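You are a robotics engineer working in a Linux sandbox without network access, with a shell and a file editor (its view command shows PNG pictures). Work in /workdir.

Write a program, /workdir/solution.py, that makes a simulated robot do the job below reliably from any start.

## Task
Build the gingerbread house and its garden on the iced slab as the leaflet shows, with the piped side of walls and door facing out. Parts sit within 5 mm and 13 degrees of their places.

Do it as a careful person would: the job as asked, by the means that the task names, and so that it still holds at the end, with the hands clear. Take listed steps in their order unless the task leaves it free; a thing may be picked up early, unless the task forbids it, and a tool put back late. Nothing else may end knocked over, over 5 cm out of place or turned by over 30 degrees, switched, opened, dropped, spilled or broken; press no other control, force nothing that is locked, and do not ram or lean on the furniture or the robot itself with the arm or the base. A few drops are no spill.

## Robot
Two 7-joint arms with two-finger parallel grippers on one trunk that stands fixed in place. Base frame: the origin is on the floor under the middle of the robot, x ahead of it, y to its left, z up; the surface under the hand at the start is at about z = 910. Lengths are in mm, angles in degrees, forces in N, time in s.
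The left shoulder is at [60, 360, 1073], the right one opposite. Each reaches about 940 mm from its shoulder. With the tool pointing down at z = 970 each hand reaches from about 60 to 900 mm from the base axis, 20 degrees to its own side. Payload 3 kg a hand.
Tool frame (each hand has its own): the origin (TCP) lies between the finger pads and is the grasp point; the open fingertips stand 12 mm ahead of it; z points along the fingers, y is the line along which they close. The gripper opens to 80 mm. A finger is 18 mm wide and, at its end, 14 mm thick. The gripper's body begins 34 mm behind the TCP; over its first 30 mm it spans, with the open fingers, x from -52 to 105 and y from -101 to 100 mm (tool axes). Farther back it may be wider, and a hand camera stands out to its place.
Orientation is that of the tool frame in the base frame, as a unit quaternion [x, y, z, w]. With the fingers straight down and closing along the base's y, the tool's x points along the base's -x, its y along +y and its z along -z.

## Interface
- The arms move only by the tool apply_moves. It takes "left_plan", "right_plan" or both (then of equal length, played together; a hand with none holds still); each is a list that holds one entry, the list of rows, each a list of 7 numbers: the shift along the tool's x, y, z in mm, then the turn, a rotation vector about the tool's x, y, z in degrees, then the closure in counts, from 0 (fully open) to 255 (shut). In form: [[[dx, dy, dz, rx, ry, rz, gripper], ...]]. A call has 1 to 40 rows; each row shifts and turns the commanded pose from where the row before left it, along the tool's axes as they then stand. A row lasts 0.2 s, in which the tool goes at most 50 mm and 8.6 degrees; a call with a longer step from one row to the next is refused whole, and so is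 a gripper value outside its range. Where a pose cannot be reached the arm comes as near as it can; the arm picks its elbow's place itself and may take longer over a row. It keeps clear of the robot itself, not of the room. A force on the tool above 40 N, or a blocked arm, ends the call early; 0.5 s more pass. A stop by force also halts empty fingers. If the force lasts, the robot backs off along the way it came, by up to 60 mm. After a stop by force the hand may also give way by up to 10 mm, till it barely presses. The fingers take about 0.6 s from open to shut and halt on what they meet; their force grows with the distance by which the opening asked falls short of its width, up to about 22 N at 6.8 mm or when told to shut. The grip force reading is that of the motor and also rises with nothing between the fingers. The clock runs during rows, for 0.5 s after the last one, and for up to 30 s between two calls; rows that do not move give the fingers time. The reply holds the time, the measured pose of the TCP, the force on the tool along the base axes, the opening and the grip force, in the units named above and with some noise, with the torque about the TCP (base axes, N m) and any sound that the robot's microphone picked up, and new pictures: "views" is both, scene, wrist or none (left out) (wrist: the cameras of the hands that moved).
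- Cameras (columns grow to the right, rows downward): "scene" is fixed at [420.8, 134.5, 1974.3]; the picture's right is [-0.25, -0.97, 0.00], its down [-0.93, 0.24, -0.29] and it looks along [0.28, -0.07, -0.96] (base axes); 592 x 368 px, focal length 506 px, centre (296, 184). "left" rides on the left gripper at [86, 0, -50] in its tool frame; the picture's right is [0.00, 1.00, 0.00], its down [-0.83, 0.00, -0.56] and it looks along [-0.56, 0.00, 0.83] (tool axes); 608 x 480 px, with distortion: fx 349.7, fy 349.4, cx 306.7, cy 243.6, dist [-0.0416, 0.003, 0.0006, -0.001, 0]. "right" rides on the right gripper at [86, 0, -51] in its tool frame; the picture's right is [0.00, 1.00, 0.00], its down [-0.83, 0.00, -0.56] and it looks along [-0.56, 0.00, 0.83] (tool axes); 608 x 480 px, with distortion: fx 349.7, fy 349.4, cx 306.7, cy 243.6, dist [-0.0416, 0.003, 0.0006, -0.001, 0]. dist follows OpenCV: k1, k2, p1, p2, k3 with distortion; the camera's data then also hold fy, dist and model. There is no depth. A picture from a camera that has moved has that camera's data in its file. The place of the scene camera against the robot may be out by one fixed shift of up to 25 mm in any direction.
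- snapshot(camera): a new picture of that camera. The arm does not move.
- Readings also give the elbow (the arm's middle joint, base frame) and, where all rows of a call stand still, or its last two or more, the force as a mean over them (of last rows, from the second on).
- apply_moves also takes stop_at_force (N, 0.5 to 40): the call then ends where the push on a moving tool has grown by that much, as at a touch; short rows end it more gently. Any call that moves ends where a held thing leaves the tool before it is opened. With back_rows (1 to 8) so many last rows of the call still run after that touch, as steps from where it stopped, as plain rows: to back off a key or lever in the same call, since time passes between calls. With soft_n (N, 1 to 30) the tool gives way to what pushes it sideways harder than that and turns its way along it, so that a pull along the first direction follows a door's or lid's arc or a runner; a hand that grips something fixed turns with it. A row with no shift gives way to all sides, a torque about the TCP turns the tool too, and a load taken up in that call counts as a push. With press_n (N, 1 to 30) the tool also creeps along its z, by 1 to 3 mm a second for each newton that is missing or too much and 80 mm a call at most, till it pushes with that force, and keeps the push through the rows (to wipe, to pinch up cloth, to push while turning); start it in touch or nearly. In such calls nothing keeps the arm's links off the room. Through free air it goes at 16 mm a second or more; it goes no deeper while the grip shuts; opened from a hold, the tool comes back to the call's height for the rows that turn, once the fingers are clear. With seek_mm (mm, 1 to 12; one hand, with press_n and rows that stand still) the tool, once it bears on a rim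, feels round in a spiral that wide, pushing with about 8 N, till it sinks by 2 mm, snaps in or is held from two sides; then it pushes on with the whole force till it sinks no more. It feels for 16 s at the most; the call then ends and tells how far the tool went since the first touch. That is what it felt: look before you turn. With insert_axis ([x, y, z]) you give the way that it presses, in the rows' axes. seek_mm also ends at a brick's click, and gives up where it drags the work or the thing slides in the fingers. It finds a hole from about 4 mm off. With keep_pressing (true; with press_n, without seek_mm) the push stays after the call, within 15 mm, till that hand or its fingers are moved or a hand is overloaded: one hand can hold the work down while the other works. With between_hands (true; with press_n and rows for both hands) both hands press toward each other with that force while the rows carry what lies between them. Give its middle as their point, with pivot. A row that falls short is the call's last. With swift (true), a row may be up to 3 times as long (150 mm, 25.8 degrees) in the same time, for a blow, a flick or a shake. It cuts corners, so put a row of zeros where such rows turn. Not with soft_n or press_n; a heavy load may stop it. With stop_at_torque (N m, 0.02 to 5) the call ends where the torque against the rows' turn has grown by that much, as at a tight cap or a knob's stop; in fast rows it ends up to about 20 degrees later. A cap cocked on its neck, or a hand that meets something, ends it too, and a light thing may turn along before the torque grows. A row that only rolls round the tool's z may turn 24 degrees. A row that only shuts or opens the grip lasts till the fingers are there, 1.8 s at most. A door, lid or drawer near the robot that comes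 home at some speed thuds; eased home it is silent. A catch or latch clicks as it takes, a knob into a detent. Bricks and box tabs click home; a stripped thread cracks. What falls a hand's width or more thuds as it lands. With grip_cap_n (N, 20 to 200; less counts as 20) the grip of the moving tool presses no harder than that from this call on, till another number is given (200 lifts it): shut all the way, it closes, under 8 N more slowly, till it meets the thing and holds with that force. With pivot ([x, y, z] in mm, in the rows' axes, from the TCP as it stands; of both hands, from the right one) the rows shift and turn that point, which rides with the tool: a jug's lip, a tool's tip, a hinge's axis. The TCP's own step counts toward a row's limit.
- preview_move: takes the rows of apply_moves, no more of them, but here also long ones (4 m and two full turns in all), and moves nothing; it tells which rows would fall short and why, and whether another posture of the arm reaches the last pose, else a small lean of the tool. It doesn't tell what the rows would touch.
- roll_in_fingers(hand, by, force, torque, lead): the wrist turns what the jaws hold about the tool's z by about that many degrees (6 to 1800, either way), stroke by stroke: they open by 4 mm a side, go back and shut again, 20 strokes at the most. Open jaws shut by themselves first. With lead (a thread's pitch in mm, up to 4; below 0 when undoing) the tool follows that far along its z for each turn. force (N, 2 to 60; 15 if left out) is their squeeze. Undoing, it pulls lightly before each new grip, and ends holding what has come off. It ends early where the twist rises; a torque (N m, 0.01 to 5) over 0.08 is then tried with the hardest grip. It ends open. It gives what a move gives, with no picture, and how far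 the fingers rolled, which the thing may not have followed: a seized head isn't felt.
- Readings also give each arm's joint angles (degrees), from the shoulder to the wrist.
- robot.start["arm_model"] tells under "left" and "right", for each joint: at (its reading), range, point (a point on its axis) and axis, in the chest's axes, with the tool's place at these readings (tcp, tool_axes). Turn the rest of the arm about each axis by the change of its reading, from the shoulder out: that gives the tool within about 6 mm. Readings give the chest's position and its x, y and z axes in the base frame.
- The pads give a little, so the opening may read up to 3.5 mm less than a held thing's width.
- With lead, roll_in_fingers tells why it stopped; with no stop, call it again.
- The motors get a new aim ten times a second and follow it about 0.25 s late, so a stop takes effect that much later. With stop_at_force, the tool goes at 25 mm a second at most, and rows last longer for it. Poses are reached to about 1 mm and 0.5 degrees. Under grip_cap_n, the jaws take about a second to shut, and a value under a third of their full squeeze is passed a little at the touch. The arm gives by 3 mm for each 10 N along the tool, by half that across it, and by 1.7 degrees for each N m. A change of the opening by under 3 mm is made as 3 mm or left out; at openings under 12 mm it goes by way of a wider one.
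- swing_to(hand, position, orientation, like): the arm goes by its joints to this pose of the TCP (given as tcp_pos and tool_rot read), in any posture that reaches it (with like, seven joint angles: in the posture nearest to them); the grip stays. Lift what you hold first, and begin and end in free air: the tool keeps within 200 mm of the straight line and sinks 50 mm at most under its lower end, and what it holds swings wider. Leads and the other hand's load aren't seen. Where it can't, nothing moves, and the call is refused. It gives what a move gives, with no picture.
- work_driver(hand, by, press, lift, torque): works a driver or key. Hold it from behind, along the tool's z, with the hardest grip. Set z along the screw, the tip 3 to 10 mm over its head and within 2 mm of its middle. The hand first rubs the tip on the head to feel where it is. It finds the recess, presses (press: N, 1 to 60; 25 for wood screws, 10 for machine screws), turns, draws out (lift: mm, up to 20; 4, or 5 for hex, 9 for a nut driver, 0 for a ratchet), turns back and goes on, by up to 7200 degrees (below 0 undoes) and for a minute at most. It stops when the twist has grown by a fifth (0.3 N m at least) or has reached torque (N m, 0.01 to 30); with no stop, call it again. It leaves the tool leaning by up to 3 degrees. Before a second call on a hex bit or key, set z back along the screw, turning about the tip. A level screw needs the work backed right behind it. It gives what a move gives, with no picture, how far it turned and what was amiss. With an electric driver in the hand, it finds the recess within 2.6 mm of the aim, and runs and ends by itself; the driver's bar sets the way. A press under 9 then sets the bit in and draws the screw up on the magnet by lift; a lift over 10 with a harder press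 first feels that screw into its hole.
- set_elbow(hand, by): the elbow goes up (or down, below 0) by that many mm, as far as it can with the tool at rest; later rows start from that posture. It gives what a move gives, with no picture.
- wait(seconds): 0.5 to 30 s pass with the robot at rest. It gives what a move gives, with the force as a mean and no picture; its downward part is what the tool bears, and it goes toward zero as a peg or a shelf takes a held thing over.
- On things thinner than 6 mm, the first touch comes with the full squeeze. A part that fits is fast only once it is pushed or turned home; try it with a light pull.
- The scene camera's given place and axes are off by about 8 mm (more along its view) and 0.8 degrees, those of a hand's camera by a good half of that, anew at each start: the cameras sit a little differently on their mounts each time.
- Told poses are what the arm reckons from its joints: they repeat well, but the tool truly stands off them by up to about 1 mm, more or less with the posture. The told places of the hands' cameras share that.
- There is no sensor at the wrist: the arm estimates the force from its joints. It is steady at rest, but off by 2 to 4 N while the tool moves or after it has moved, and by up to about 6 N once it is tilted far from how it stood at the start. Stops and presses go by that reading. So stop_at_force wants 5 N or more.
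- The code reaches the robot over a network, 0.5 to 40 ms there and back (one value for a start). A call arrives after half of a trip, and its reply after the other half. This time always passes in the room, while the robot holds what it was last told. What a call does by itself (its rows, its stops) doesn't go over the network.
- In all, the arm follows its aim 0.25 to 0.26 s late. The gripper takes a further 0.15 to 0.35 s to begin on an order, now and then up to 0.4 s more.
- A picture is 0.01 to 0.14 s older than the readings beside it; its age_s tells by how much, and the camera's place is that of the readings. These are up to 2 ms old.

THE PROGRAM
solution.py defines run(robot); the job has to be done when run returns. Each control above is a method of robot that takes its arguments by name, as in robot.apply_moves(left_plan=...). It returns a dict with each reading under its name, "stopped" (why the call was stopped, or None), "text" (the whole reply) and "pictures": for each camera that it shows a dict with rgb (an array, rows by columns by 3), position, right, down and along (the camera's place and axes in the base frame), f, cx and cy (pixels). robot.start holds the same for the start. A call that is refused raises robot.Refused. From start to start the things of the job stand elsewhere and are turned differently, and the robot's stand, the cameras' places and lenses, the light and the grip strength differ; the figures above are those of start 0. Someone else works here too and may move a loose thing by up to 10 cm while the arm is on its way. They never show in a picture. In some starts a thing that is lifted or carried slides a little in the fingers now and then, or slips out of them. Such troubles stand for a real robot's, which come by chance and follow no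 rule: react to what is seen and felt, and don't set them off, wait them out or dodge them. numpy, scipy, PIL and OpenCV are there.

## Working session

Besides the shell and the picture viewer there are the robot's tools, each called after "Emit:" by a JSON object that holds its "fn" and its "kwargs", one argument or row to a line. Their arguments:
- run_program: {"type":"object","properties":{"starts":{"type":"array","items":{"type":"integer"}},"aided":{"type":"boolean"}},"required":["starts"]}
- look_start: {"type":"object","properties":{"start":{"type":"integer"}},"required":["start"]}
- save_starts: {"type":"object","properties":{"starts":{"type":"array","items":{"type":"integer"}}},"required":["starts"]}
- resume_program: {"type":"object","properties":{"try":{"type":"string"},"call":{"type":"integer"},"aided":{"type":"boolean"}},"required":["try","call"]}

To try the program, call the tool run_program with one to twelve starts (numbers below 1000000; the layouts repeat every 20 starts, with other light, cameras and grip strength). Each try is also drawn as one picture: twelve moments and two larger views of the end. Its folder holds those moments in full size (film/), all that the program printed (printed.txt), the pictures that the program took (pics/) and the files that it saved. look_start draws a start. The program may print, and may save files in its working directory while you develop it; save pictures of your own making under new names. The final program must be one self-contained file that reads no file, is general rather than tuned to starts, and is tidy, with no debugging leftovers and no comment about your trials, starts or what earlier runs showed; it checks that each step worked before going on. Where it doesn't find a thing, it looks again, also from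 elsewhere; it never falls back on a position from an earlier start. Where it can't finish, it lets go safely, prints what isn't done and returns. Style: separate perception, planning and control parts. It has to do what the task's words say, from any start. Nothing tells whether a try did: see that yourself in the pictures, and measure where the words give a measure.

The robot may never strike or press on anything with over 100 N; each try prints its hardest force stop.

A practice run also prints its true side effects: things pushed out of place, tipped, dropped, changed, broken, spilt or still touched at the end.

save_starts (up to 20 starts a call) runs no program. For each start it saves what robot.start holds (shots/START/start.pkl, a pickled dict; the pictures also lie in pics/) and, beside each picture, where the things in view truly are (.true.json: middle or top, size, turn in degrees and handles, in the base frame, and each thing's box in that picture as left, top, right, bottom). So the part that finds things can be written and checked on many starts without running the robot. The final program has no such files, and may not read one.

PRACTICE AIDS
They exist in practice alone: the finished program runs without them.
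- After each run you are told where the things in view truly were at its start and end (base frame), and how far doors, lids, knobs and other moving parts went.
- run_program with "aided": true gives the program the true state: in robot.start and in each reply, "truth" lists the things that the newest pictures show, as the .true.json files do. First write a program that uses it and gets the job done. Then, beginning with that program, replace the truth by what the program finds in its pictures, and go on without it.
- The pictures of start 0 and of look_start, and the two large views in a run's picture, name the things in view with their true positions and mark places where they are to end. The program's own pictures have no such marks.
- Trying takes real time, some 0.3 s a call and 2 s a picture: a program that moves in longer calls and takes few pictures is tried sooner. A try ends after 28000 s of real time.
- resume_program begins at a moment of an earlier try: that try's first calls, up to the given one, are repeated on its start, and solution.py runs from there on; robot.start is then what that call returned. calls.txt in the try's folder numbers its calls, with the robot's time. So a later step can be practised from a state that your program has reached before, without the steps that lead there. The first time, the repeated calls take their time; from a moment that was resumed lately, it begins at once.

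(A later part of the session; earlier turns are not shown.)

```bash
cd /workdir && ls && ls w src && cat w/build.sh && wc -l src/*.py && cat src/a_geometry.py src/b_kit.py
```

```text
log.txt
moves.txt
pics
runs
shots
solution.py
src
src_ctx3
src_ctx4
src_ctx6
src_ctx8
start0
w
src:
a_geometry.py
b_kit.py
c_vision.py
d_planning.py
e_control.py
f_finding.py
g_job.py

w:
a.png
b.png
ba.py
ba19.pkl
base.py
build.sh
c.png
cam.py
col.pkl
dbg.py
drop1.py
drops
ds.py
e1.py
e10.py
e11.py
e12.py
e13.py
e14.py
e15.py
e16.py
e17.py
e18.py
e2.py
e3.py
e4.py
e5.py
e6.py
e7.py
e8.py
e9.py
f.sh
fake.py
gains.pkl
gen.txt
he19.pkl
lg.sh
lib.py
mc.py
mc0.txt
mc1.txt
o.txt
o1.txt
o2.txt
ov.py
p19.pkl
recal.pkl
s0big.png
sc0.png
sc18.png
sc9.png
sheet.py
sub.py
sum.sh
t1.py
t10.py
t11.py
t12.py
t13.py
t14.py
t15.py
t16.py
t17.py
t18.py
t19.py
t2.py
t20.py
t21.py
t22.py
t23.py
t24.py
t25.py
t26.py
t27.py
t3.py
t30.py
t31.py
t32.py
t33.py
t34.py
t35.py
t36.py
t4.py
t40.py
t41.py
t42.py
t43.py
t44.py
t45.py
t46.py
t47.py
t48.py
t49.py
t5.py
t50.py
t51.py
t6.py
t7.py
t8.py
t9.py
top.py
v.py
x1.py
x2.py
x_grip.py
xgrip.py
#!/bin/bash
cd /workdir
cat src/[a-y]_*.py > solution.py
for x in "$@"; do cat w/$x.py >> solution.py; done
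python -c "import ast;ast.parse(open('solution.py').read())" && wc -l solution.py
   222 src/a_geometry.py
   270 src/b_kit.py
   349 src/c_vision.py
   481 src/d_planning.py
   261 src/e_control.py
   307 src/f_finding.py
   385 src/g_job.py
  2275 total
"""Builds the gingerbread house and its garden on the iced slab, in the leaflet's order.

Both hand cameras are first calibrated on the slab's pattern of slots. The slab is drawn within
easy reach of both arms, every part is found, carried over its place, measured there by both
cameras, set in and checked, and at the end the slab is pushed back to where it stood.

Lengths are in mm, angles in degrees, and a pose is a 4 x 4 matrix in the base frame.
"""
import contextlib
import functools
import itertools
from dataclasses import dataclass

import cv2
import numpy as np
from scipy.spatial import ConvexHull, KDTree
from scipy.spatial.transform import Rotation

# --------------------------------------------------------------------------------------------
# Geometry
# --------------------------------------------------------------------------------------------

UP = np.array([0.0, 0.0, 1.0])
inverse = np.linalg.inv


def shift(x=0.0, y=0.0, z=0.0):
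    pose = np.eye(4)
    pose[:3, 3] = x, y, z
    return pose


def twist(step):
    """The pose for a shift followed by a rotation vector, given as six numbers."""
    pose = shift(*step[:3])
    pose[:3, :3] = cv2.Rodrigues(np.radians(step[3:]))[0]
    return pose


def untwist(pose):
    return np.r_[pose[:3, 3], Rotation.from_matrix(pose[:3, :3]).as_rotvec(degrees=True)]


def turn(x=0.0, y=0.0, z=0.0):
    return twist([0.0, 0.0, 0.0, x, y, z])


def apply(pose, points):
    """Points moved by a pose, or by each pose of a stack."""
    origin = pose[:3, 3] if pose.ndim == 2 else pose[:, None, :3, 3]
    return np.asarray(points, float) @ np.swapaxes(pose[..., :3, :3], -1, -2) + origin


def placed_at(point, pose):
    """The orientation of a pose at another point."""
    moved = pose.copy()
    moved[:3, 3] = point
    return moved


def about(point, pose):
    """A turn carried out about a point."""
    return shift(*point) @ pose @ shift(*-np.asarray(point))


def dot(a, b):
    return (a * b).sum(-1, keepdims=True)


def unit(vector):
    return vector / np.maximum(np.linalg.norm(vector, axis=-1, keepdims=True), 1e-9)


def angle_between(a, b):
    return np.degrees(np.arccos(np.clip(dot(unit(a), unit(b))[..., 0], -1, 1)))


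def heading(vector):
    return np.degrees(np.arctan2(vector[1], vector[0]))


def aligning(a, b):
    """The least turn that takes the direction a to b."""
    return turn(*(unit(np.cross(a, b)) * angle_between(a, b)))


def spread_turns(count):
    """Orientations spread evenly over all that there are."""
    steps = np.arange(count) + 0.5
    radii = np.sqrt([steps / count, 1 - steps / count])
    angles = 2 * np.pi * steps / [[np.sqrt(2)], [1.533751168755]]
    poses = np.tile(np.eye(4), (count, 1, 1))
    poses[:, :3, :3] = Rotation.from_quat(np.c_[(radii * np.sin(angles)).T, (radii * np.cos(angles)).T]).as_matrix()
    return poses


ANY_TURNS = spread_turns(1500)


def box(x, y, z):
    return np.array(list(itertools.product(x, y, z)), float)


def plate(outline, thickness=7.0):
    """A convex outline in (y, z), thickened along x."""
    return np.array([(x, y, z) for x in (-thickness / 2, thickness / 2) for y, z in outline], float)


def lathe(profile, sides=16):
    """A convex profile in (radius, z), turned about z."""
    angles = np.arange(sides) * 2 * np.pi / sides
    return np.array([(r * np.cos(a), r * np.sin(a), z) for r, z in profile for a in angles])


def mirrored(pieces):
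    """Coloured pieces together with their mirror images in y."""
    return pieces + [(colour, corners * [1, -1, 1]) for colour, corners in pieces]


class Shape:
    """A rigid shape made of convex pieces, each given as (colour, corner points).

    Its edges may be rounded by a bevel. Piping and stripes only count for its looks.
    """

    def __init__(self, pieces, bevel=0.0):
        self.pieces, self.bevel = pieces, bevel
        self.colours = np.array([colour for colour, _ in pieces])
        self.hulls = [ConvexHull(corners) for _, corners in pieces]
        planes = [np.unique(hull.equations.round(5), axis=0) for hull in self.hulls]
        self.planes = np.array([np.resize(p, (max(map(len, planes)), 4)) for p in planes])
        self.solid = ~np.isin(self.colours, ("piping", "stripe"))
        self.piece_middles = np.array([corners.mean(0) for _, corners in pieces])
        self.piece_radii = np.array([np.linalg.norm(c - c.mean(0), axis=1).max() for _, c in pieces])
        self.corners = np.vstack([corners for _, corners in itertools.compress(pieces, self.solid)])
        self.middle = (self.corners.min(0) + self.corners.max(0)) / 2
        self.radius = np.linalg.norm(self.corners - self.middle, axis=1).max()

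    def distance(self, points):
        """A lower bound of each point's distance from the shape, negative inside it."""
        planes = self.planes[self.solid]
        heights = points @ planes[..., :3].reshape(-1, 3).T + planes[..., 3].ravel()
        return heights.reshape(len(points), *planes.shape[:2]).max(2).min(1)

    def edges(self):
        """Points along the exposed edges, their directions, both faces' normals and their colours."""
        rows = []
        for colour, hull in zip(self.colours, self.hulls):
            for face, others in enumerate(hull.neighbors):
                for corner, other in enumerate(others):
                    normals = hull.equations[[face, other], :3]
                    if other < face or normals[0] @ normals[1] > 0.9999:
                        continue
                    a, b = hull.points[np.delete(hull.simplices[face], corner)]
                    count = round(np.linalg.norm(b - a) / 2.5)
                    rows += [(a + (b - a) * (k + 0.5) / count, unit(b - a), normals, colour) for k in range(count)]
        columns = [np.array(column) for column in zip(*rows)]
        exposed = self.distance(columns[0]) > -0.01
        return [column[exposed] for column in columns]

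    def cloud(self):
        """Points that cover the surface, for clearance checks."""
        spacing = 3.0 if self.radius < 100 else 7.0
        points = []
        for hull in itertools.compress(self.hulls, self.solid):
            for a, b, c in hull.points[hull.simplices]:
                count = int(max(np.linalg.norm([b - a, c - a, c - b], axis=1)) / spacing) + 1
                u, v = np.triu_indices(count + 1)
                points.append(a + (u[:, None] * (b - a) + (count - v)[:, None] * (c - a)) / count)
        points = np.vstack(points)
        points = points[np.unique(np.round(points / spacing), axis=0, return_index=True)[1]]
        return np.vstack([self.corners, points[self.distance(points) > -0.5]])

    def hit(self, origin, rays):
        """Where unit rays from one origin first enter the shape: distance and piece."""
        towards = self.piece_middles - origin
        along = rays @ towards.T
        ray, piece = np.nonzero((towards ** 2).sum(1) - along ** 2 < self.piece_radii ** 2)
        planes = self.planes[piece]
        slope = np.einsum("nmk,nk->nm", planes[..., :3], rays[ray]) + 1e-12
        cross = -(planes[..., :3] @ origin + planes[..., 3]) / slope
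        enter = np.where(slope < 0, cross, -np.inf).max(1)
        met = (enter > 25) & (enter < np.where(slope > 0, cross, np.inf).min(1))
        depth = np.full(along.shape, np.inf)
        depth[ray[met], piece[met]] = enter[met]
        return depth.min(1), depth.argmin(1)


class Thing:
    """A shape at its believed pose, known by some of its colours. It moves with its carrier."""

    def __init__(self, name, shape, colours=(), pose=None):
        self.name, self.shape, self.colours = name, shape, colours
        self.carrier, self.local = None, pose

    @property
    def pose(self):
        return self.local if self.carrier is None else self.carrier.pose @ self.local

    @pose.setter
    def pose(self, pose):
        self.local = pose if self.carrier is None else inverse(self.carrier.pose) @ pose

    @property
    def middle(self):
        return apply(self.pose, self.shape.middle)

    @property
    def known(self):
        return self.local is not None

    def put_on(self, carrier):
        pose = self.pose
        self.carrier = carrier
        self.pose = pose

    def forget(self):
        self.carrier = self.local = None


# --------------------------------------------------------------------------------------------
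# The kit. A flat part's frame lies in the middle of its foot, with the piped face towards -x.
# The slab's frame lies on the icing, in the middle of the house.
# --------------------------------------------------------------------------------------------

TABLE = 910.0
SLAB_HEIGHT = 18.0
SLOT_DEPTH = 8.0
FINGERTIP = 12.0
FACING, ACROSS, UPRIGHT = np.eye(3)


def slot(x, y, size_x, size_y):
    return "dark", box((x - size_x / 2, x + size_x / 2), (y - size_y / 2, y + size_y / 2), (-1, 0))


def spot(x, y, radius):
    return "dark", lathe([(radius, -1), (radius, 0)], 16 if radius > 8 else 12) + [x, y, 0]


def square(half_width, heights):
    return box((-half_width, half_width), (-half_width, half_width), heights)


def window(y, z):
    return "piping", box((-4.1, -3), y, z)


def bead(colour, start, end, width=2.2):
    """A line piped on the face between two points in (y, z)."""
    aside = unit(np.subtract(end, start))[::-1] * [width / 2, -width / 2]
    return colour, plate([start - aside, start + aside, end + aside, end - aside], 1.0) - [3.6, 0, 0]


def on_both_faces(pieces):
    return pieces + [(colour, corners * [-1, 1, 1]) for colour, corners in pieces]


def arch(radius, steps):
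    return [(radius * np.cos(a), 34 + radius * np.sin(a)) for a in np.linspace(0, np.pi, steps + 1)]


def tree(colour, top, joint):
    """A tree biscuit: two halves with a slit between them, joined between two heights."""
    tiers = [[(15.9, 0), (15.9, 10.8)], [(15.9, 10.8), (29.3, 12.2), (29.1, 13.7), (17.1, 34.3)],
             [(17.1, 34.3), (23.3, 35), (22.9, 36.5), (12.1, 55)], [(12.1, 55), (16.3, 55.7), (16.1, 57.2), top]]
    halves = [(colour, plate(tier + [(4.25, tier[0][1]), (4.25, tier[-1][1])])) for tier in tiers]
    dashes = [bead("stripe", *ends) for ends in (((7, 20.3), (23, 17.3)), ((7, 41.3), (18.3, 38.7)), ((6.8, 61.3), (12, 58.7)))]
    return Shape(mirrored(halves + on_both_faces(dashes)) + [(colour, box((-3.5, 3.5), (-4.3, 4.3), joint))], 0.8)


def scallops(cusps, bulge):
    """A row of piped scallops along the top of a roof panel."""
    line = [(cusps + rise, x + along) for x in range(-52, 52, 13) for along, rise in ((0, 0), (4.2, bulge), (8.8, bulge))]
    beads = [bead("piping", *ends, 1.8) for ends in itertools.pairwise([*line, (cusps, 52)])]
    return [(colour, apply(shift(z=2.7) @ turn(y=90), corners)) for colour, corners in beads]


def banded(colour, radius, length, band_colour, bands, width):
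    """A rod along z with coloured bands round it."""
    rings = [(band_colour, lathe([(radius + 0.1, z - width / 2), (radius + 0.1, z + width / 2)], 12)) for z in bands]
    return Shape([(colour, lathe([(radius, 0), (radius, length)], 12))] + rings)


SLAB = Shape(
    [("white", box((-164.5, 79.5), (-130, 130), (-SLAB_HEIGHT, -0.02))),
     *[("black", box(x, y, (-SLAB_HEIGHT, -2))) for x, y in (
         ((-166.5, -164), (-132, 132)), ((79, 81.5), (-132, 132)), ((-164, 79), (-132, -129)), ((-164, 79), (129, 132)))],
     slot(42, 0, 8.5, 105.5), slot(-42, 0, 8.5, 105.5), slot(-53.5, 0, 8.5, 33.5), slot(10, -86, 23.5, 23.5),
     slot(-80, 94, 8.5, 33.5), slot(-80, 94, 33.5, 8.5)]
    + mirrored([slot(0, 46, 84, 8.5), slot(-149, 74, 8.5, 61.5), spot(-149, 26, 5.75)])
    + [spot(-97, y, 11.9) for y in (-40, -75, -110)]
    + [spot(-67 - 15 * k, 4 if k % 2 else -4, 5.95) for k in range(7)])
GABLE = Shape(mirrored([
    ("brown", plate([(0, 0), (52, 0), (52, 58.3), (7.2, 93), (0, 85.6)])),
    ("brown", plate([(52, 46.3), (63, 56.7), (59, 65.4), (57.6, 65.7), (52, 58.3)])),
    window((25.4, 43), (23.4, 45))]), 0.9)
STAR = box((-4,), range(-6, 7, 2), range(60, 73, 2))
SIDE_WALL = Shape([("brown", box((-3.5, 3.5), (-37.3, 37.3), (0, 56)))]
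                  + mirrored([window((7.3, 27), (21.3, 43))]), 0.9)
DOOR = Shape([("cocoa", plate([(16, 0), (-16, 0)] + arch(16, 8)))]
             + [bead("piping", *ends) for ends in itertools.pairwise([(12.2, 9), *arch(12.2, 6), (-12.2, 9)])], 0.9)
FENCE = Shape([("brown", box((-3.5, 3.5), (-30, 30), (0, 30)))]
              + [("brown", plate([(y - 6, 30), (y + 6, 30), (y, 38)])) for y in range(-24, 25, 12)]
              + on_both_faces([bead("piping", (y, 10.5), (y, 32)) for y in range(-24, 25, 12)]
                              + [bead("piping", (-27, 20), (27, 20))]), 0.5)
GREEN_TREE = tree("green", (8.3, 69), (0, 36.5))
WHITE_TREE = tree("white", (4.3, 78), (37.5, 78))
CHIMNEY = Shape([("brown", square(11, (0, 102))), ("white", square(11.2, (102, 111)))]
                + [("piping", square(11.5, (z - 0.6, z + 0.6))) for z in range(20, 93, 12)], 1.2)
ROOF = Shape([("brown", box((-55, 55), (-25, 25), (0, 6))), ("pink", lathe([(9, 5), (9, 22), (7, 24)]))]
             + mirrored(scallops(5.2, 3.8) + scallops(17.2, 3.8)), 0.8)
STICK = banded("white", 5, 62, "stripe", np.arange(6) * 10 + 6, 5)
WAFER = banded("wood", 6.5, 112, "chocolate", np.arange(9) * 12 + 8, 3.6)
GUMDROPS = {colour: Shape([(colour, lathe([(10, 0), (11, 1), (10.4, 15), (7.2, 22)]))])
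            for colour in ("red", "green", "yellow")}

RACK = Shape([("wood", box((-256, 30), (-192, 73), (-12, 0))), ("wood", box((-252, 26), (-188, 69), (0, 8)))])
BOARD = Shape([("wood", box((-113, 177), (-44, 225), (-12, 0))), ("wood", box((-15, 15), (110, 203), (0, 14))),
               ("wood", box((48, 168), (-7, 7), (0, 4.5)))]
              + mirrored([("wood", box((x - 4, x + 4), (7, 12.5), (0, 14))) for x in (72, 144)]))
BACKDROP = Shape([("white", np.vstack([box((110, 500), (-290, 290), (-SLAB_HEIGHT,)),
                                       box((270, 500), (-290, 290), (230,))]))])


@functools.lru_cache(maxsize=None)
def hand_shape(gap):
    """The gripper, its camera and the wrist in the tool frame, at a given opening."""
    y = gap / 2
    fingers = mirrored([
        ("hand", box((-9, 9), (y, y + 14), (-6, 12))),
        ("hand", np.vstack([box((-9, 9), (y, y + 14), (-6,)), box((-10.5, 10.5), (y + 8, y + 26), (-24, -36))]))])
    camera = [(x, y, z) for x, z in ((70, -70), (82, -87), (107, -70), (95, -52)) for y in (-19, 19)]
    return Shape(fingers + [("hand", corners) for corners in (
        np.vstack([box((-18, 18), (-98, 98), (-34,)), box((-23, 23), (-102, 102), (-45, -110))]),
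        box((-52, -20), (-19, 19), (-46, -88)),
        np.array(camera, float),
        np.vstack([box((20,), (-7, 7), (-92, -104)), box((80,), (-7, 7), (-70, -82))]),
        lathe([(48, -100), (48, -260)], 8))])


@dataclass(frozen=True, eq=False)
class Grip:
    """A way to hold a part: the tool's pose in the part's frame."""
    pose: np.ndarray
    width: float
    cost: float


@dataclass(frozen=True, eq=False)
class Kind:
    """What is known of a sort of part: its looks, its symmetries, how it is held and how it may lie.

    Its grips are made for setting it in. Its spans are the places where it can be pinched at all,
    each given as closing line, width and middle. The fingers shut fully on a hard biscuit, but
    squeeze what they would crush only by so many millimetres.
    """
    shape: Shape
    colours: tuple
    symmetries: np.ndarray
    grips: list
    spans: list
    rests: list
    squeeze: float = 0.0

    @property
    def round(self):
        return len(self.symmetries) > 12


def pinches(closing, width, points, tilts, backs=(0,), cost=0.0, towards=-UP):
    """Grips at points, coming from a direction tilted about the closing line, the TCP a little back."""
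    grips = []
    for (rank, point), tilt, back, flip in itertools.product(enumerate(points), tilts, backs, (1, -1)):
        y, z = flip * np.asarray(closing, float), apply(turn(*np.multiply(closing, tilt)), towards)
        pose = shift(*(point - back * z))
        pose[:3, :3] = np.c_[np.cross(y, z), y, z]
        grips.append(Grip(pose, width, cost + 0.3 * rank + (tilt / 35) ** 2 + back / 5))
    return grips


def spins(count):
    return np.array([turn(z=360 * k / count) for k in range(count)])


def rod_symmetries(length):
    return np.concatenate([spins(24), spins(24) @ about((0, 0, length / 2), turn(y=180))])


def by_faces(points):
    return pinches(FACING, 7, points, range(-45, 46, 15))


def by_edges(width, points):
    return pinches(ACROSS, width, points, (-15, 15, *range(-60, 61, 10)), cost=1.0)


def across(width, heights):
    return [(ACROSS, width, (0, 0, z)) for z in heights]


def upright(height, places):
    return [(UPRIGHT, height, (0, y, height / 2)) for y in places]


def faces(places, heights):
    return [(FACING, 7, point) for point in box((0,), places, heights)]


FLAT_RESTS = [turn(), turn(y=90), turn(y=-90)]
TREE_SPANS = across(58.5, [13]) + across(46.5, [36]) + across(32, [0.5]) + faces((-11, 11), (10, 28, 46)) + faces([0], [62])
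GABLES = Kind(GABLE, ("brown", "piping"), spins(1), by_faces([(0, 0, 72), (0, 0, 78), (0, -20, 66), (0, 20, 66)]),
              upright(66, (-50, 50)) + faces((-42, -20, 0, 20, 42), (10, 32, 54)) + faces((-15, 15), [72]), FLAT_RESTS)
SIDE_WALLS = Kind(SIDE_WALL, ("brown", "piping"), spins(1), by_faces([(0, 0, 43), (0, 0, 48), (0, -14, 46), (0, 14, 46)]),
                  across(74.6, (10, 28, 46)) + upright(56, (-30, -15, 0, 15, 30)) + faces((-27, 0, 27), (10, 28, 46)), FLAT_RESTS)
DOORS = Kind(DOOR, ("cocoa", "piping"), spins(1), by_edges(32, [(x, 0, z) for x in (-2, -4, -6, -7.5) for z in (27, 31)]),
             across(32, (4, 14, 24)) + upright(50, [0]) + faces((-7, 7), (8, 24, 38)), FLAT_RESTS)
FENCES = Kind(FENCE, ("brown", "piping"), spins(2), by_faces([(0, 0, 27)]) + by_edges(60, [(0, 0, 24), (0, 0, 28)]),
              across(60, (4, 22)) + upright(38, (-18, 6, 18)) + faces((-21, 0, 21), (9, 24)), FLAT_RESTS[:2])
GREEN_TREES = Kind(GREEN_TREE, ("green", "stripe"), spins(2), by_faces([(0, 0, 54), (0, 0, 60)]),
                   TREE_SPANS + upright(69, [0]), FLAT_RESTS[:2])
WHITE_TREES = Kind(WHITE_TREE, ("white", "stripe"), spins(2), by_faces([(0, 16, 54), (0, 16, 59), (0, 0, 68)]),
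                   TREE_SPANS, FLAT_RESTS[:2])
CHIMNEYS = Kind(CHIMNEY, ("brown", "piping"), spins(4), pinches(ACROSS, 22, [(0, 0, 92), (0, 0, 100)], range(0, 61, 15)),
                across(22, (4, 15, 40, 65, 90, 106)), [turn(), turn(y=90)])
ROOFS = Kind(ROOF, ("brown", "piping", "pink"), spins(2),
             [grip for spin in spins(12)[:6] for grip in
              pinches(spin[:3, 1], 18, [(0, 0, 17)], (0, -15, 15, -28, 28, -38, 38, -48, 48), backs=(4, 7, 9.5))],
             [(ACROSS, 50, (x, 0, 3)) for x in (-46, -25, 25, 46)]
             + [(UPRIGHT, 6, point) for point in box((-45, -25, 25, 45), (-14, 14), [3])], [turn(), turn(y=180)])
STICKS = Kind(STICK, ("stripe",), rod_symmetries(62), pinches(ACROSS, 10, [(0, 0, 49), (0, 0, 55)], range(0, 61, 15)),
              across(10, (3, 12, 31, 50, 59)), [turn(), turn(y=90)], 1.8)
WAFERS = Kind(WAFER, ("chocolate", "wood"), rod_symmetries(112),
              pinches(ACROSS, 13, [(0, 0, z) for z in (56, 44, 68, 32, 80)], range(0, 46, 15), backs=(7.5, 9), towards=FACING),
              across(13, (32, 44, 56, 68, 80)), [turn(y=90)], 0.7)
GUMDROP_KINDS = {colour: Kind(shape, (colour,), spins(24),
                              pinches(ACROSS, 21, [(0, 0, 10), (0, 0, 13)], range(0, 81, 10), backs=(7, 9))
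                              + pinches(ACROSS, 21, [(0, 0, 10)], (0, 20, 40, 60), (7, 9), towards=UP),
                              across(21, [11]) + upright(22, [0]), [turn(), turn(y=90), turn(y=180)], 2.0)
                 for colour, shape in GUMDROPS.items()}


class Part(Thing):
    """A part of the kit: where the kit holds it, where it belongs on the slab and how it gets there.

    On its way in it is lined up at each of the stages, given as offsets from its seat.
    """

    def __init__(self, name, kind, tray, home, seat, stages=((0, 0, SLOT_DEPTH + 3),)):
        super().__init__(name, kind.shape, kind.colours)
        self.kind, self.tray, self.home = kind, tray, home
        self.seat, self.stages = shift(z=-SLOT_DEPTH) @ seat, np.array(stages, float)


class World:
    """Everything on the table, with the parts in the order of the leaflet's steps."""

    def __init__(self):
        self.slab = Thing("slab", SLAB, ("dark",))
        self.backdrop = Thing("leaflet", BACKDROP)
        self.rack = rack = Thing("rack", RACK, ("wood",))
        self.board = board = Thing("board", BOARD, ("wood",))
        between_gables, over_tree = ((0, 0, 70), (0, 0, 11)), ((0, 0, 73), (0, 0, 11))
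        self.parts = [
            Part("plain gable", GABLES, rack, shift(), shift(42) @ turn(z=180)),
            Part("star gable", GABLES, rack, shift(-45), shift(-42)),
            Part("left side wall", SIDE_WALLS, rack, shift(-90), shift(0, 46) @ turn(z=-90), between_gables),
            Part("right side wall", SIDE_WALLS, rack, shift(-135), shift(0, -46) @ turn(z=90), between_gables),
            Part("chimney", CHIMNEYS, board, shift(), shift(10, -86)),
            Part("door", DOORS, rack, shift(-150, -135), shift(-53.5), ((-45, 0, 25), (0, 0, 11))),
            Part("right roof panel", ROOFS, board, shift(108, 90, 10), shift(0, -32.2, 73.6) @ turn(x=37.6), ((0, 0, 14),)),
            Part("left roof panel", ROOFS, board, shift(108, 175, 10), shift(0, 32.2, 73.6) @ turn(x=-37.6), ((0, 0, 14),)),
            Part("wafer roll", WAFERS, board, None, shift(-56, 0, 94.8) @ turn(y=90), ((0, 0, 14),)),
            Part("green tree", GREEN_TREES, rack, shift(0, -135), shift(-80, 94)),
            Part("white tree", WHITE_TREES, rack, shift(-75, -135), shift(-80, 94) @ turn(z=90), over_tree),
            *[Part(f"{colour} gumdrop", GUMDROP_KINDS[colour], board, None, shift(-97, y))
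              for colour, y in (("red", -40), ("green", -75), ("yellow", -110))],
            Part("right fence", FENCES, rack, shift(-225), shift(-149, -74)),
            Part("left fence", FENCES, rack, shift(-180), shift(-149, 74)),
            Part("left stick", STICKS, board, shift(0, 180), shift(-149, 26)),
            Part("right stick", STICKS, board, shift(0, 130), shift(-149, -26))]

    def scene(self, *left_out):
        things = [self.slab, self.rack, self.board, *self.parts]
        return [thing for thing in things if thing.known and thing not in left_out]

    def load(self, carrier):
        return [part for part in self.parts if part.carrier is carrier]
```

```bash
cd /workdir && cat src/e_control.py
```

```text
# --------------------------------------------------------------------------------------------
# Control: the arms
# --------------------------------------------------------------------------------------------

HOVER = 20.0
GRIP_FORCE, NO_CAP, FIRM = 20.0, 200.0, 0.5
EASY_JOINTS = [0, -35, 0, 140, 0, 75, 0]


class Setback(Exception):
    """A step did not work; the message says what was seen or felt."""


class Slip(Setback):
    """The robot has felt a held thing leave the fingers."""


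def paced(path, speed):
    """The poses, one for each row, that follow a path at up to speed mm a row, gently at both ends."""
    marks = np.r_[0, np.cumsum([stride(a, b) for a, b in itertools.pairwise(path)])]
    poses, done = [], 0.0
    while done < marks[-1] - 0.01:
        done = min(done + min(speed, 7 + 0.7 * done, 4 + 0.4 * (marks[-1] - done)), marks[-1])
        k = np.searchsorted(marks, done)
        poses.append(blend(path[k - 1], path[k], (done - marks[k - 1]) / (marks[k] - marks[k - 1])))
    return poses


class Arm:
    """One arm with its hand and camera."""

    def __init__(self, rig, side):
        self.rig, self.side, self.camera, self.closure = rig, side, Camera(), 0
        start = rig.robot.start
        self.shoulder = np.add(start["chest position"], start["arm_model"][side]["point"][0])
        self.rest = shift(390, np.sign(self.shoulder[1]) * 500, TABLE + 260) @ DOWN
        self.hand = Thing("hand", hand_shape(80))
        self.read(start)

    @property
    def pose(self):
        return self.hand.pose

    @property
    def posture(self):
        return Posture(self.shoulder, self.pose)

    def read(self, reply):
        self.gap, self.force = reply[f"{self.side}_finger_gap"], np.array(reply[f"{self.side}_wrist_force"])
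        self.grip_force, self.joints = reply[f"{self.side}_finger_force"], np.array(reply[f"{self.side}_joint angles"])
        pose = shift(*reply[f"{self.side}_tcp_pos"])
        pose[:3, :3] = Rotation.from_quat(reply[f"{self.side}_tool_rot"]).as_matrix()
        self.hand.pose, self.hand.shape = pose, hand_shape(round(self.gap))

    def play(self, poses, **options):
        """Plays one row for each pose, counted from where the tool is. Returns why it stopped early, or None."""
        stopped, last = None, self.pose
        while poses and not stopped:
            chunk, poses = poses[:40], poses[40:]
            rows = [[*map(float, untwist(inverse(a) @ b)), self.closure] for a, b in itertools.pairwise([last, *chunk])]
            reply, last = self.rig.call("apply_moves", **{f"{self.side}_plan": [rows]}, **options), chunk[-1]
            stopped = reply["stopped"] or ("out of reach" if "out of reach" in reply["text"] else None)
        return stopped

    def follow(self, path, speed):
        """Follows a path through free air to its end."""
        stopped = self.play(paced([self.pose, *path], speed) + [path[-1]])
        if not stopped and stride(self.pose, path[-1]) > 5:
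            stopped = self.play(paced([self.pose, path[-1]], speed) + [path[-1]])
        if stopped and "left the tool" in stopped:
            raise Slip(f"the {self.side} hand has lost its hold")
        if stopped or stride(self.pose, path[-1]) > 8:
            raise Setback(f"the {self.side} arm did not arrive ({stopped or 'it fell short'})")

    def feel_way(self, pose, speed=3.0, force=8.0):
        """Goes slowly straight to a pose, unless it meets something. Returns how far it stays short."""
        self.play(paced([self.pose, pose], speed) + [pose], stop_at_force=force)
        return np.linalg.norm((pose - self.pose)[:3, 3])

    def settle(self, pose, point, tolerance=0.25):
        """Takes a pose so exactly that a point in the tool frame is within tolerance, sideways."""
        self.follow([pose], 6)
        for _ in range(4):
            error = apply(pose, point) - apply(self.pose, point)
            if np.linalg.norm(error[:2]) < tolerance:
                break
            self.follow([shift(*0.8 * error[:2]) @ self.pose], 6)

    def back_off(self):
        """Draws the fingers straight back from what lies between them."""
        self.follow([self.pose @ shift(z=-STANDOFF)], 10)

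    def rise(self, height):
        """Goes straight up by a height, or as much of it as the arm reaches."""
        self.play(paced([self.pose, shift(z=height) @ self.pose], 10))

    def press(self, pose, force=17.0):
        """Goes down towards a pose till the fingertips touch, and then bears on what they touch."""
        self.feel_way(pose, 3, 6)
        for _ in range(8):
            if self.force[2] > force:
                return
            self.play([shift(z=-np.clip((force - self.force[2]) / 3, 1, 3)) @ self.pose] * 3)
        raise Setback("the fingertips find nothing to bear on")

    def set_opening(self, gap):
        """Takes the fingers to a width, or as far as what lies between them allows, and waits till they rest."""
        self.closure, cap = round(255 * (1 - gap / 80)), NO_CAP if gap else GRIP_FORCE
        for _ in range(5):
            before = self.gap
            if not self.play([self.pose], grip_cap_n=cap) and (abs(self.gap - before) < 0.4 or self.gap > 79):
                return

    def holds(self, width, least=0.2):
        """Whether the fingers bear on something of about this width with at least a given force."""
        forces = []
        while len(forces) < 4 and sum(forces) < 4:
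            self.play([self.pose])
            forces.append(self.grip_force)
        return np.mean(forces) > least and -4.5 < self.gap - width < 2.5

    def grasp(self, width, squeeze):
        """Shuts the fingers, or squeezes a soft part, anew and a little tighter if it gives. Returns whether they hold."""
        opening = width - squeeze if squeeze else 0
        self.set_opening(opening)
        for _ in range(3 if squeeze else 0):
            if self.holds(width, FIRM):
                return True
            opening = min(opening, self.gap - 0.9)
            self.set_opening(width + 3.5)
            self.set_opening(opening)
        return self.holds(width, FIRM)


class Rig:
    """Both arms, kept out of each other's way."""

    def __init__(self, robot, world):
        self.robot, self.world = robot, world
        self.arms = self.left, self.right = Arm(self, "left"), Arm(self, "right")
        self.lowest = TABLE + 150

    def call(self, control, **arguments):
        """Uses one of the robot's controls and takes in the readings."""
        try:
            reply = getattr(self.robot, control)(**arguments)
        except self.robot.Refused as refusal:
            raise Setback(f"the robot refused: {refusal}") from refusal
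        for arm in self.arms:
            arm.read(reply)
        return reply

    def other(self, arm):
        return self.right if arm is self.left else self.left

    def idle_arms(self):
        return [arm for arm in self.arms if not self.world.load(arm.hand)]

    def nearer_arm(self, point):
        return min(self.idle_arms(), key=lambda arm: np.linalg.norm(point - arm.shoulder))

    def heights(self, margin):
        world = self.world
        things = [thing for thing in [*world.scene(), world.backdrop]
                  if thing.known and thing.carrier not in (self.left.hand, self.right.hand)]
        return HeightMap(things, margin, self.lowest)

    def bulk(self, arm):
        """Points in the tool frame that cover the hand and what it holds."""
        load = [apply(part.local, part.shape.cloud) for part in self.world.load(arm.hand)]
        return np.vstack([hand_points(min(arm.gap, 80)), *load])

    def path_to(self, arm, target):
        return route(arm.shoulder, arm.pose, target, self.bulk(arm), self.heights(22 if arm in self.idle_arms() else 14))

    def room_on_way(self, arm, poses):
        """How near an arm comes to the other one, as that stands, at some poses."""
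        return Posture(arm.shoulder, poses).room_from(self.other(arm).posture).min()

    def go(self, arm, target):
        """Takes the hand, and what it holds, over everything on the table to a pose."""
        if stride(arm.pose, target) >= 1:
            arm.follow(self.path_to(arm, target), 40 if arm in self.idle_arms() else 24)

    def travel(self, arm, target):
        """Goes to a pose; an idle arm in the way gives way."""
        if stride(arm.pose, target) < 1:
            return
        other = self.other(arm)
        if arm in self.idle_arms() and abs(arm.joints[2]) > 45:
            self.raise_elbow(arm)
        self.make_way(arm, self.path_to(arm, target))
        try:
            self.go(arm, target)
        except Slip:
            raise
        except Setback:
            if other not in self.idle_arms() or stride(other.pose, other.rest) < 10:
                raise
            self.withdraw(other)
            self.go(arm, target)

    def retreat(self, arm):
        """Where a hand is out of the other's way: at rest, or with a load on its own side near the table's front."""
        if arm in self.idle_arms():
            return arm.rest
        pose = placed_at((450, np.sign(arm.shoulder[1]) * 200, TABLE + 100), DOWN)
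        return shift(z=self.heights(14).lift(Posture(arm.shoulder, pose), self.bulk(arm))[0]) @ pose

    def withdraw(self, arm):
        """Takes a hand out of the other's way. If the other arm bars the way back, that one goes first."""
        other = self.other(arm)
        mine, theirs = (self.room_on_way(each, self.path_to(each, self.retreat(each))) for each in (arm, other))
        if mine < min(25, theirs - 15):
            self.go(other, self.retreat(other))
        try:
            self.go(arm, self.retreat(arm))
        except Slip:
            raise
        except Setback:
            self.go(other, self.retreat(other))
            self.go(arm, self.retreat(arm))

    def make_way(self, arm, poses):
        if self.other(arm) in self.idle_arms() and self.room_on_way(arm, poses) < 25:
            self.withdraw(self.other(arm))

    def raise_elbow(self, arm):
        """Brings an arm whose elbow has wandered to the side back to its usual posture, at its place of rest."""
        with contextlib.suppress(Setback):
            self.withdraw(arm)
        self.call("swing_to", hand=arm.side, position=arm.rest[:3, 3].tolist(), like=EASY_JOINTS,
                  orientation=Rotation.from_matrix(arm.rest[:3, :3]).as_quat().tolist())

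    def shot(self, arm, picture=None):
        """A new picture of an arm's camera, or a given one, with the hands as they stand."""
        picture = picture or self.robot.snapshot(camera=arm.side)["pictures"][arm.side]
        return Shot(picture, arm.camera, [Thing("hand", each.hand.shape, pose=each.pose) for each in self.arms])

    def viewpoints(self, arm, point, distances, avoided=None):
        """Where an arm can look at a point from, clear of the given poses of the other arm."""
        other = self.other(arm)
        if avoided is None:
            avoided = other.rest if other in self.idle_arms() else other.pose
        views = Viewpoints(arm.shoulder, point, distances, self.heights(22), Posture(other.shoulder, avoided))
        if not len(views.poses):
            raise Setback(f"the {arm.side} camera cannot get a view")
        return views

    def look_from(self, arm, pose):
        self.travel(arm, pose)
        if arm.closure:
            arm.set_opening(80)
        return self.shot(arm)

    def look_at(self, arm, point, distance, azimuth, depression):
        """A picture of a point from about the given side, counted from the way that the arm points."""
        views = self.viewpoints(arm, point, (distance, 1.25 * distance))
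        return self.look_from(arm, views.nearest(heading(point - arm.shoulder) + azimuth, depression))
```

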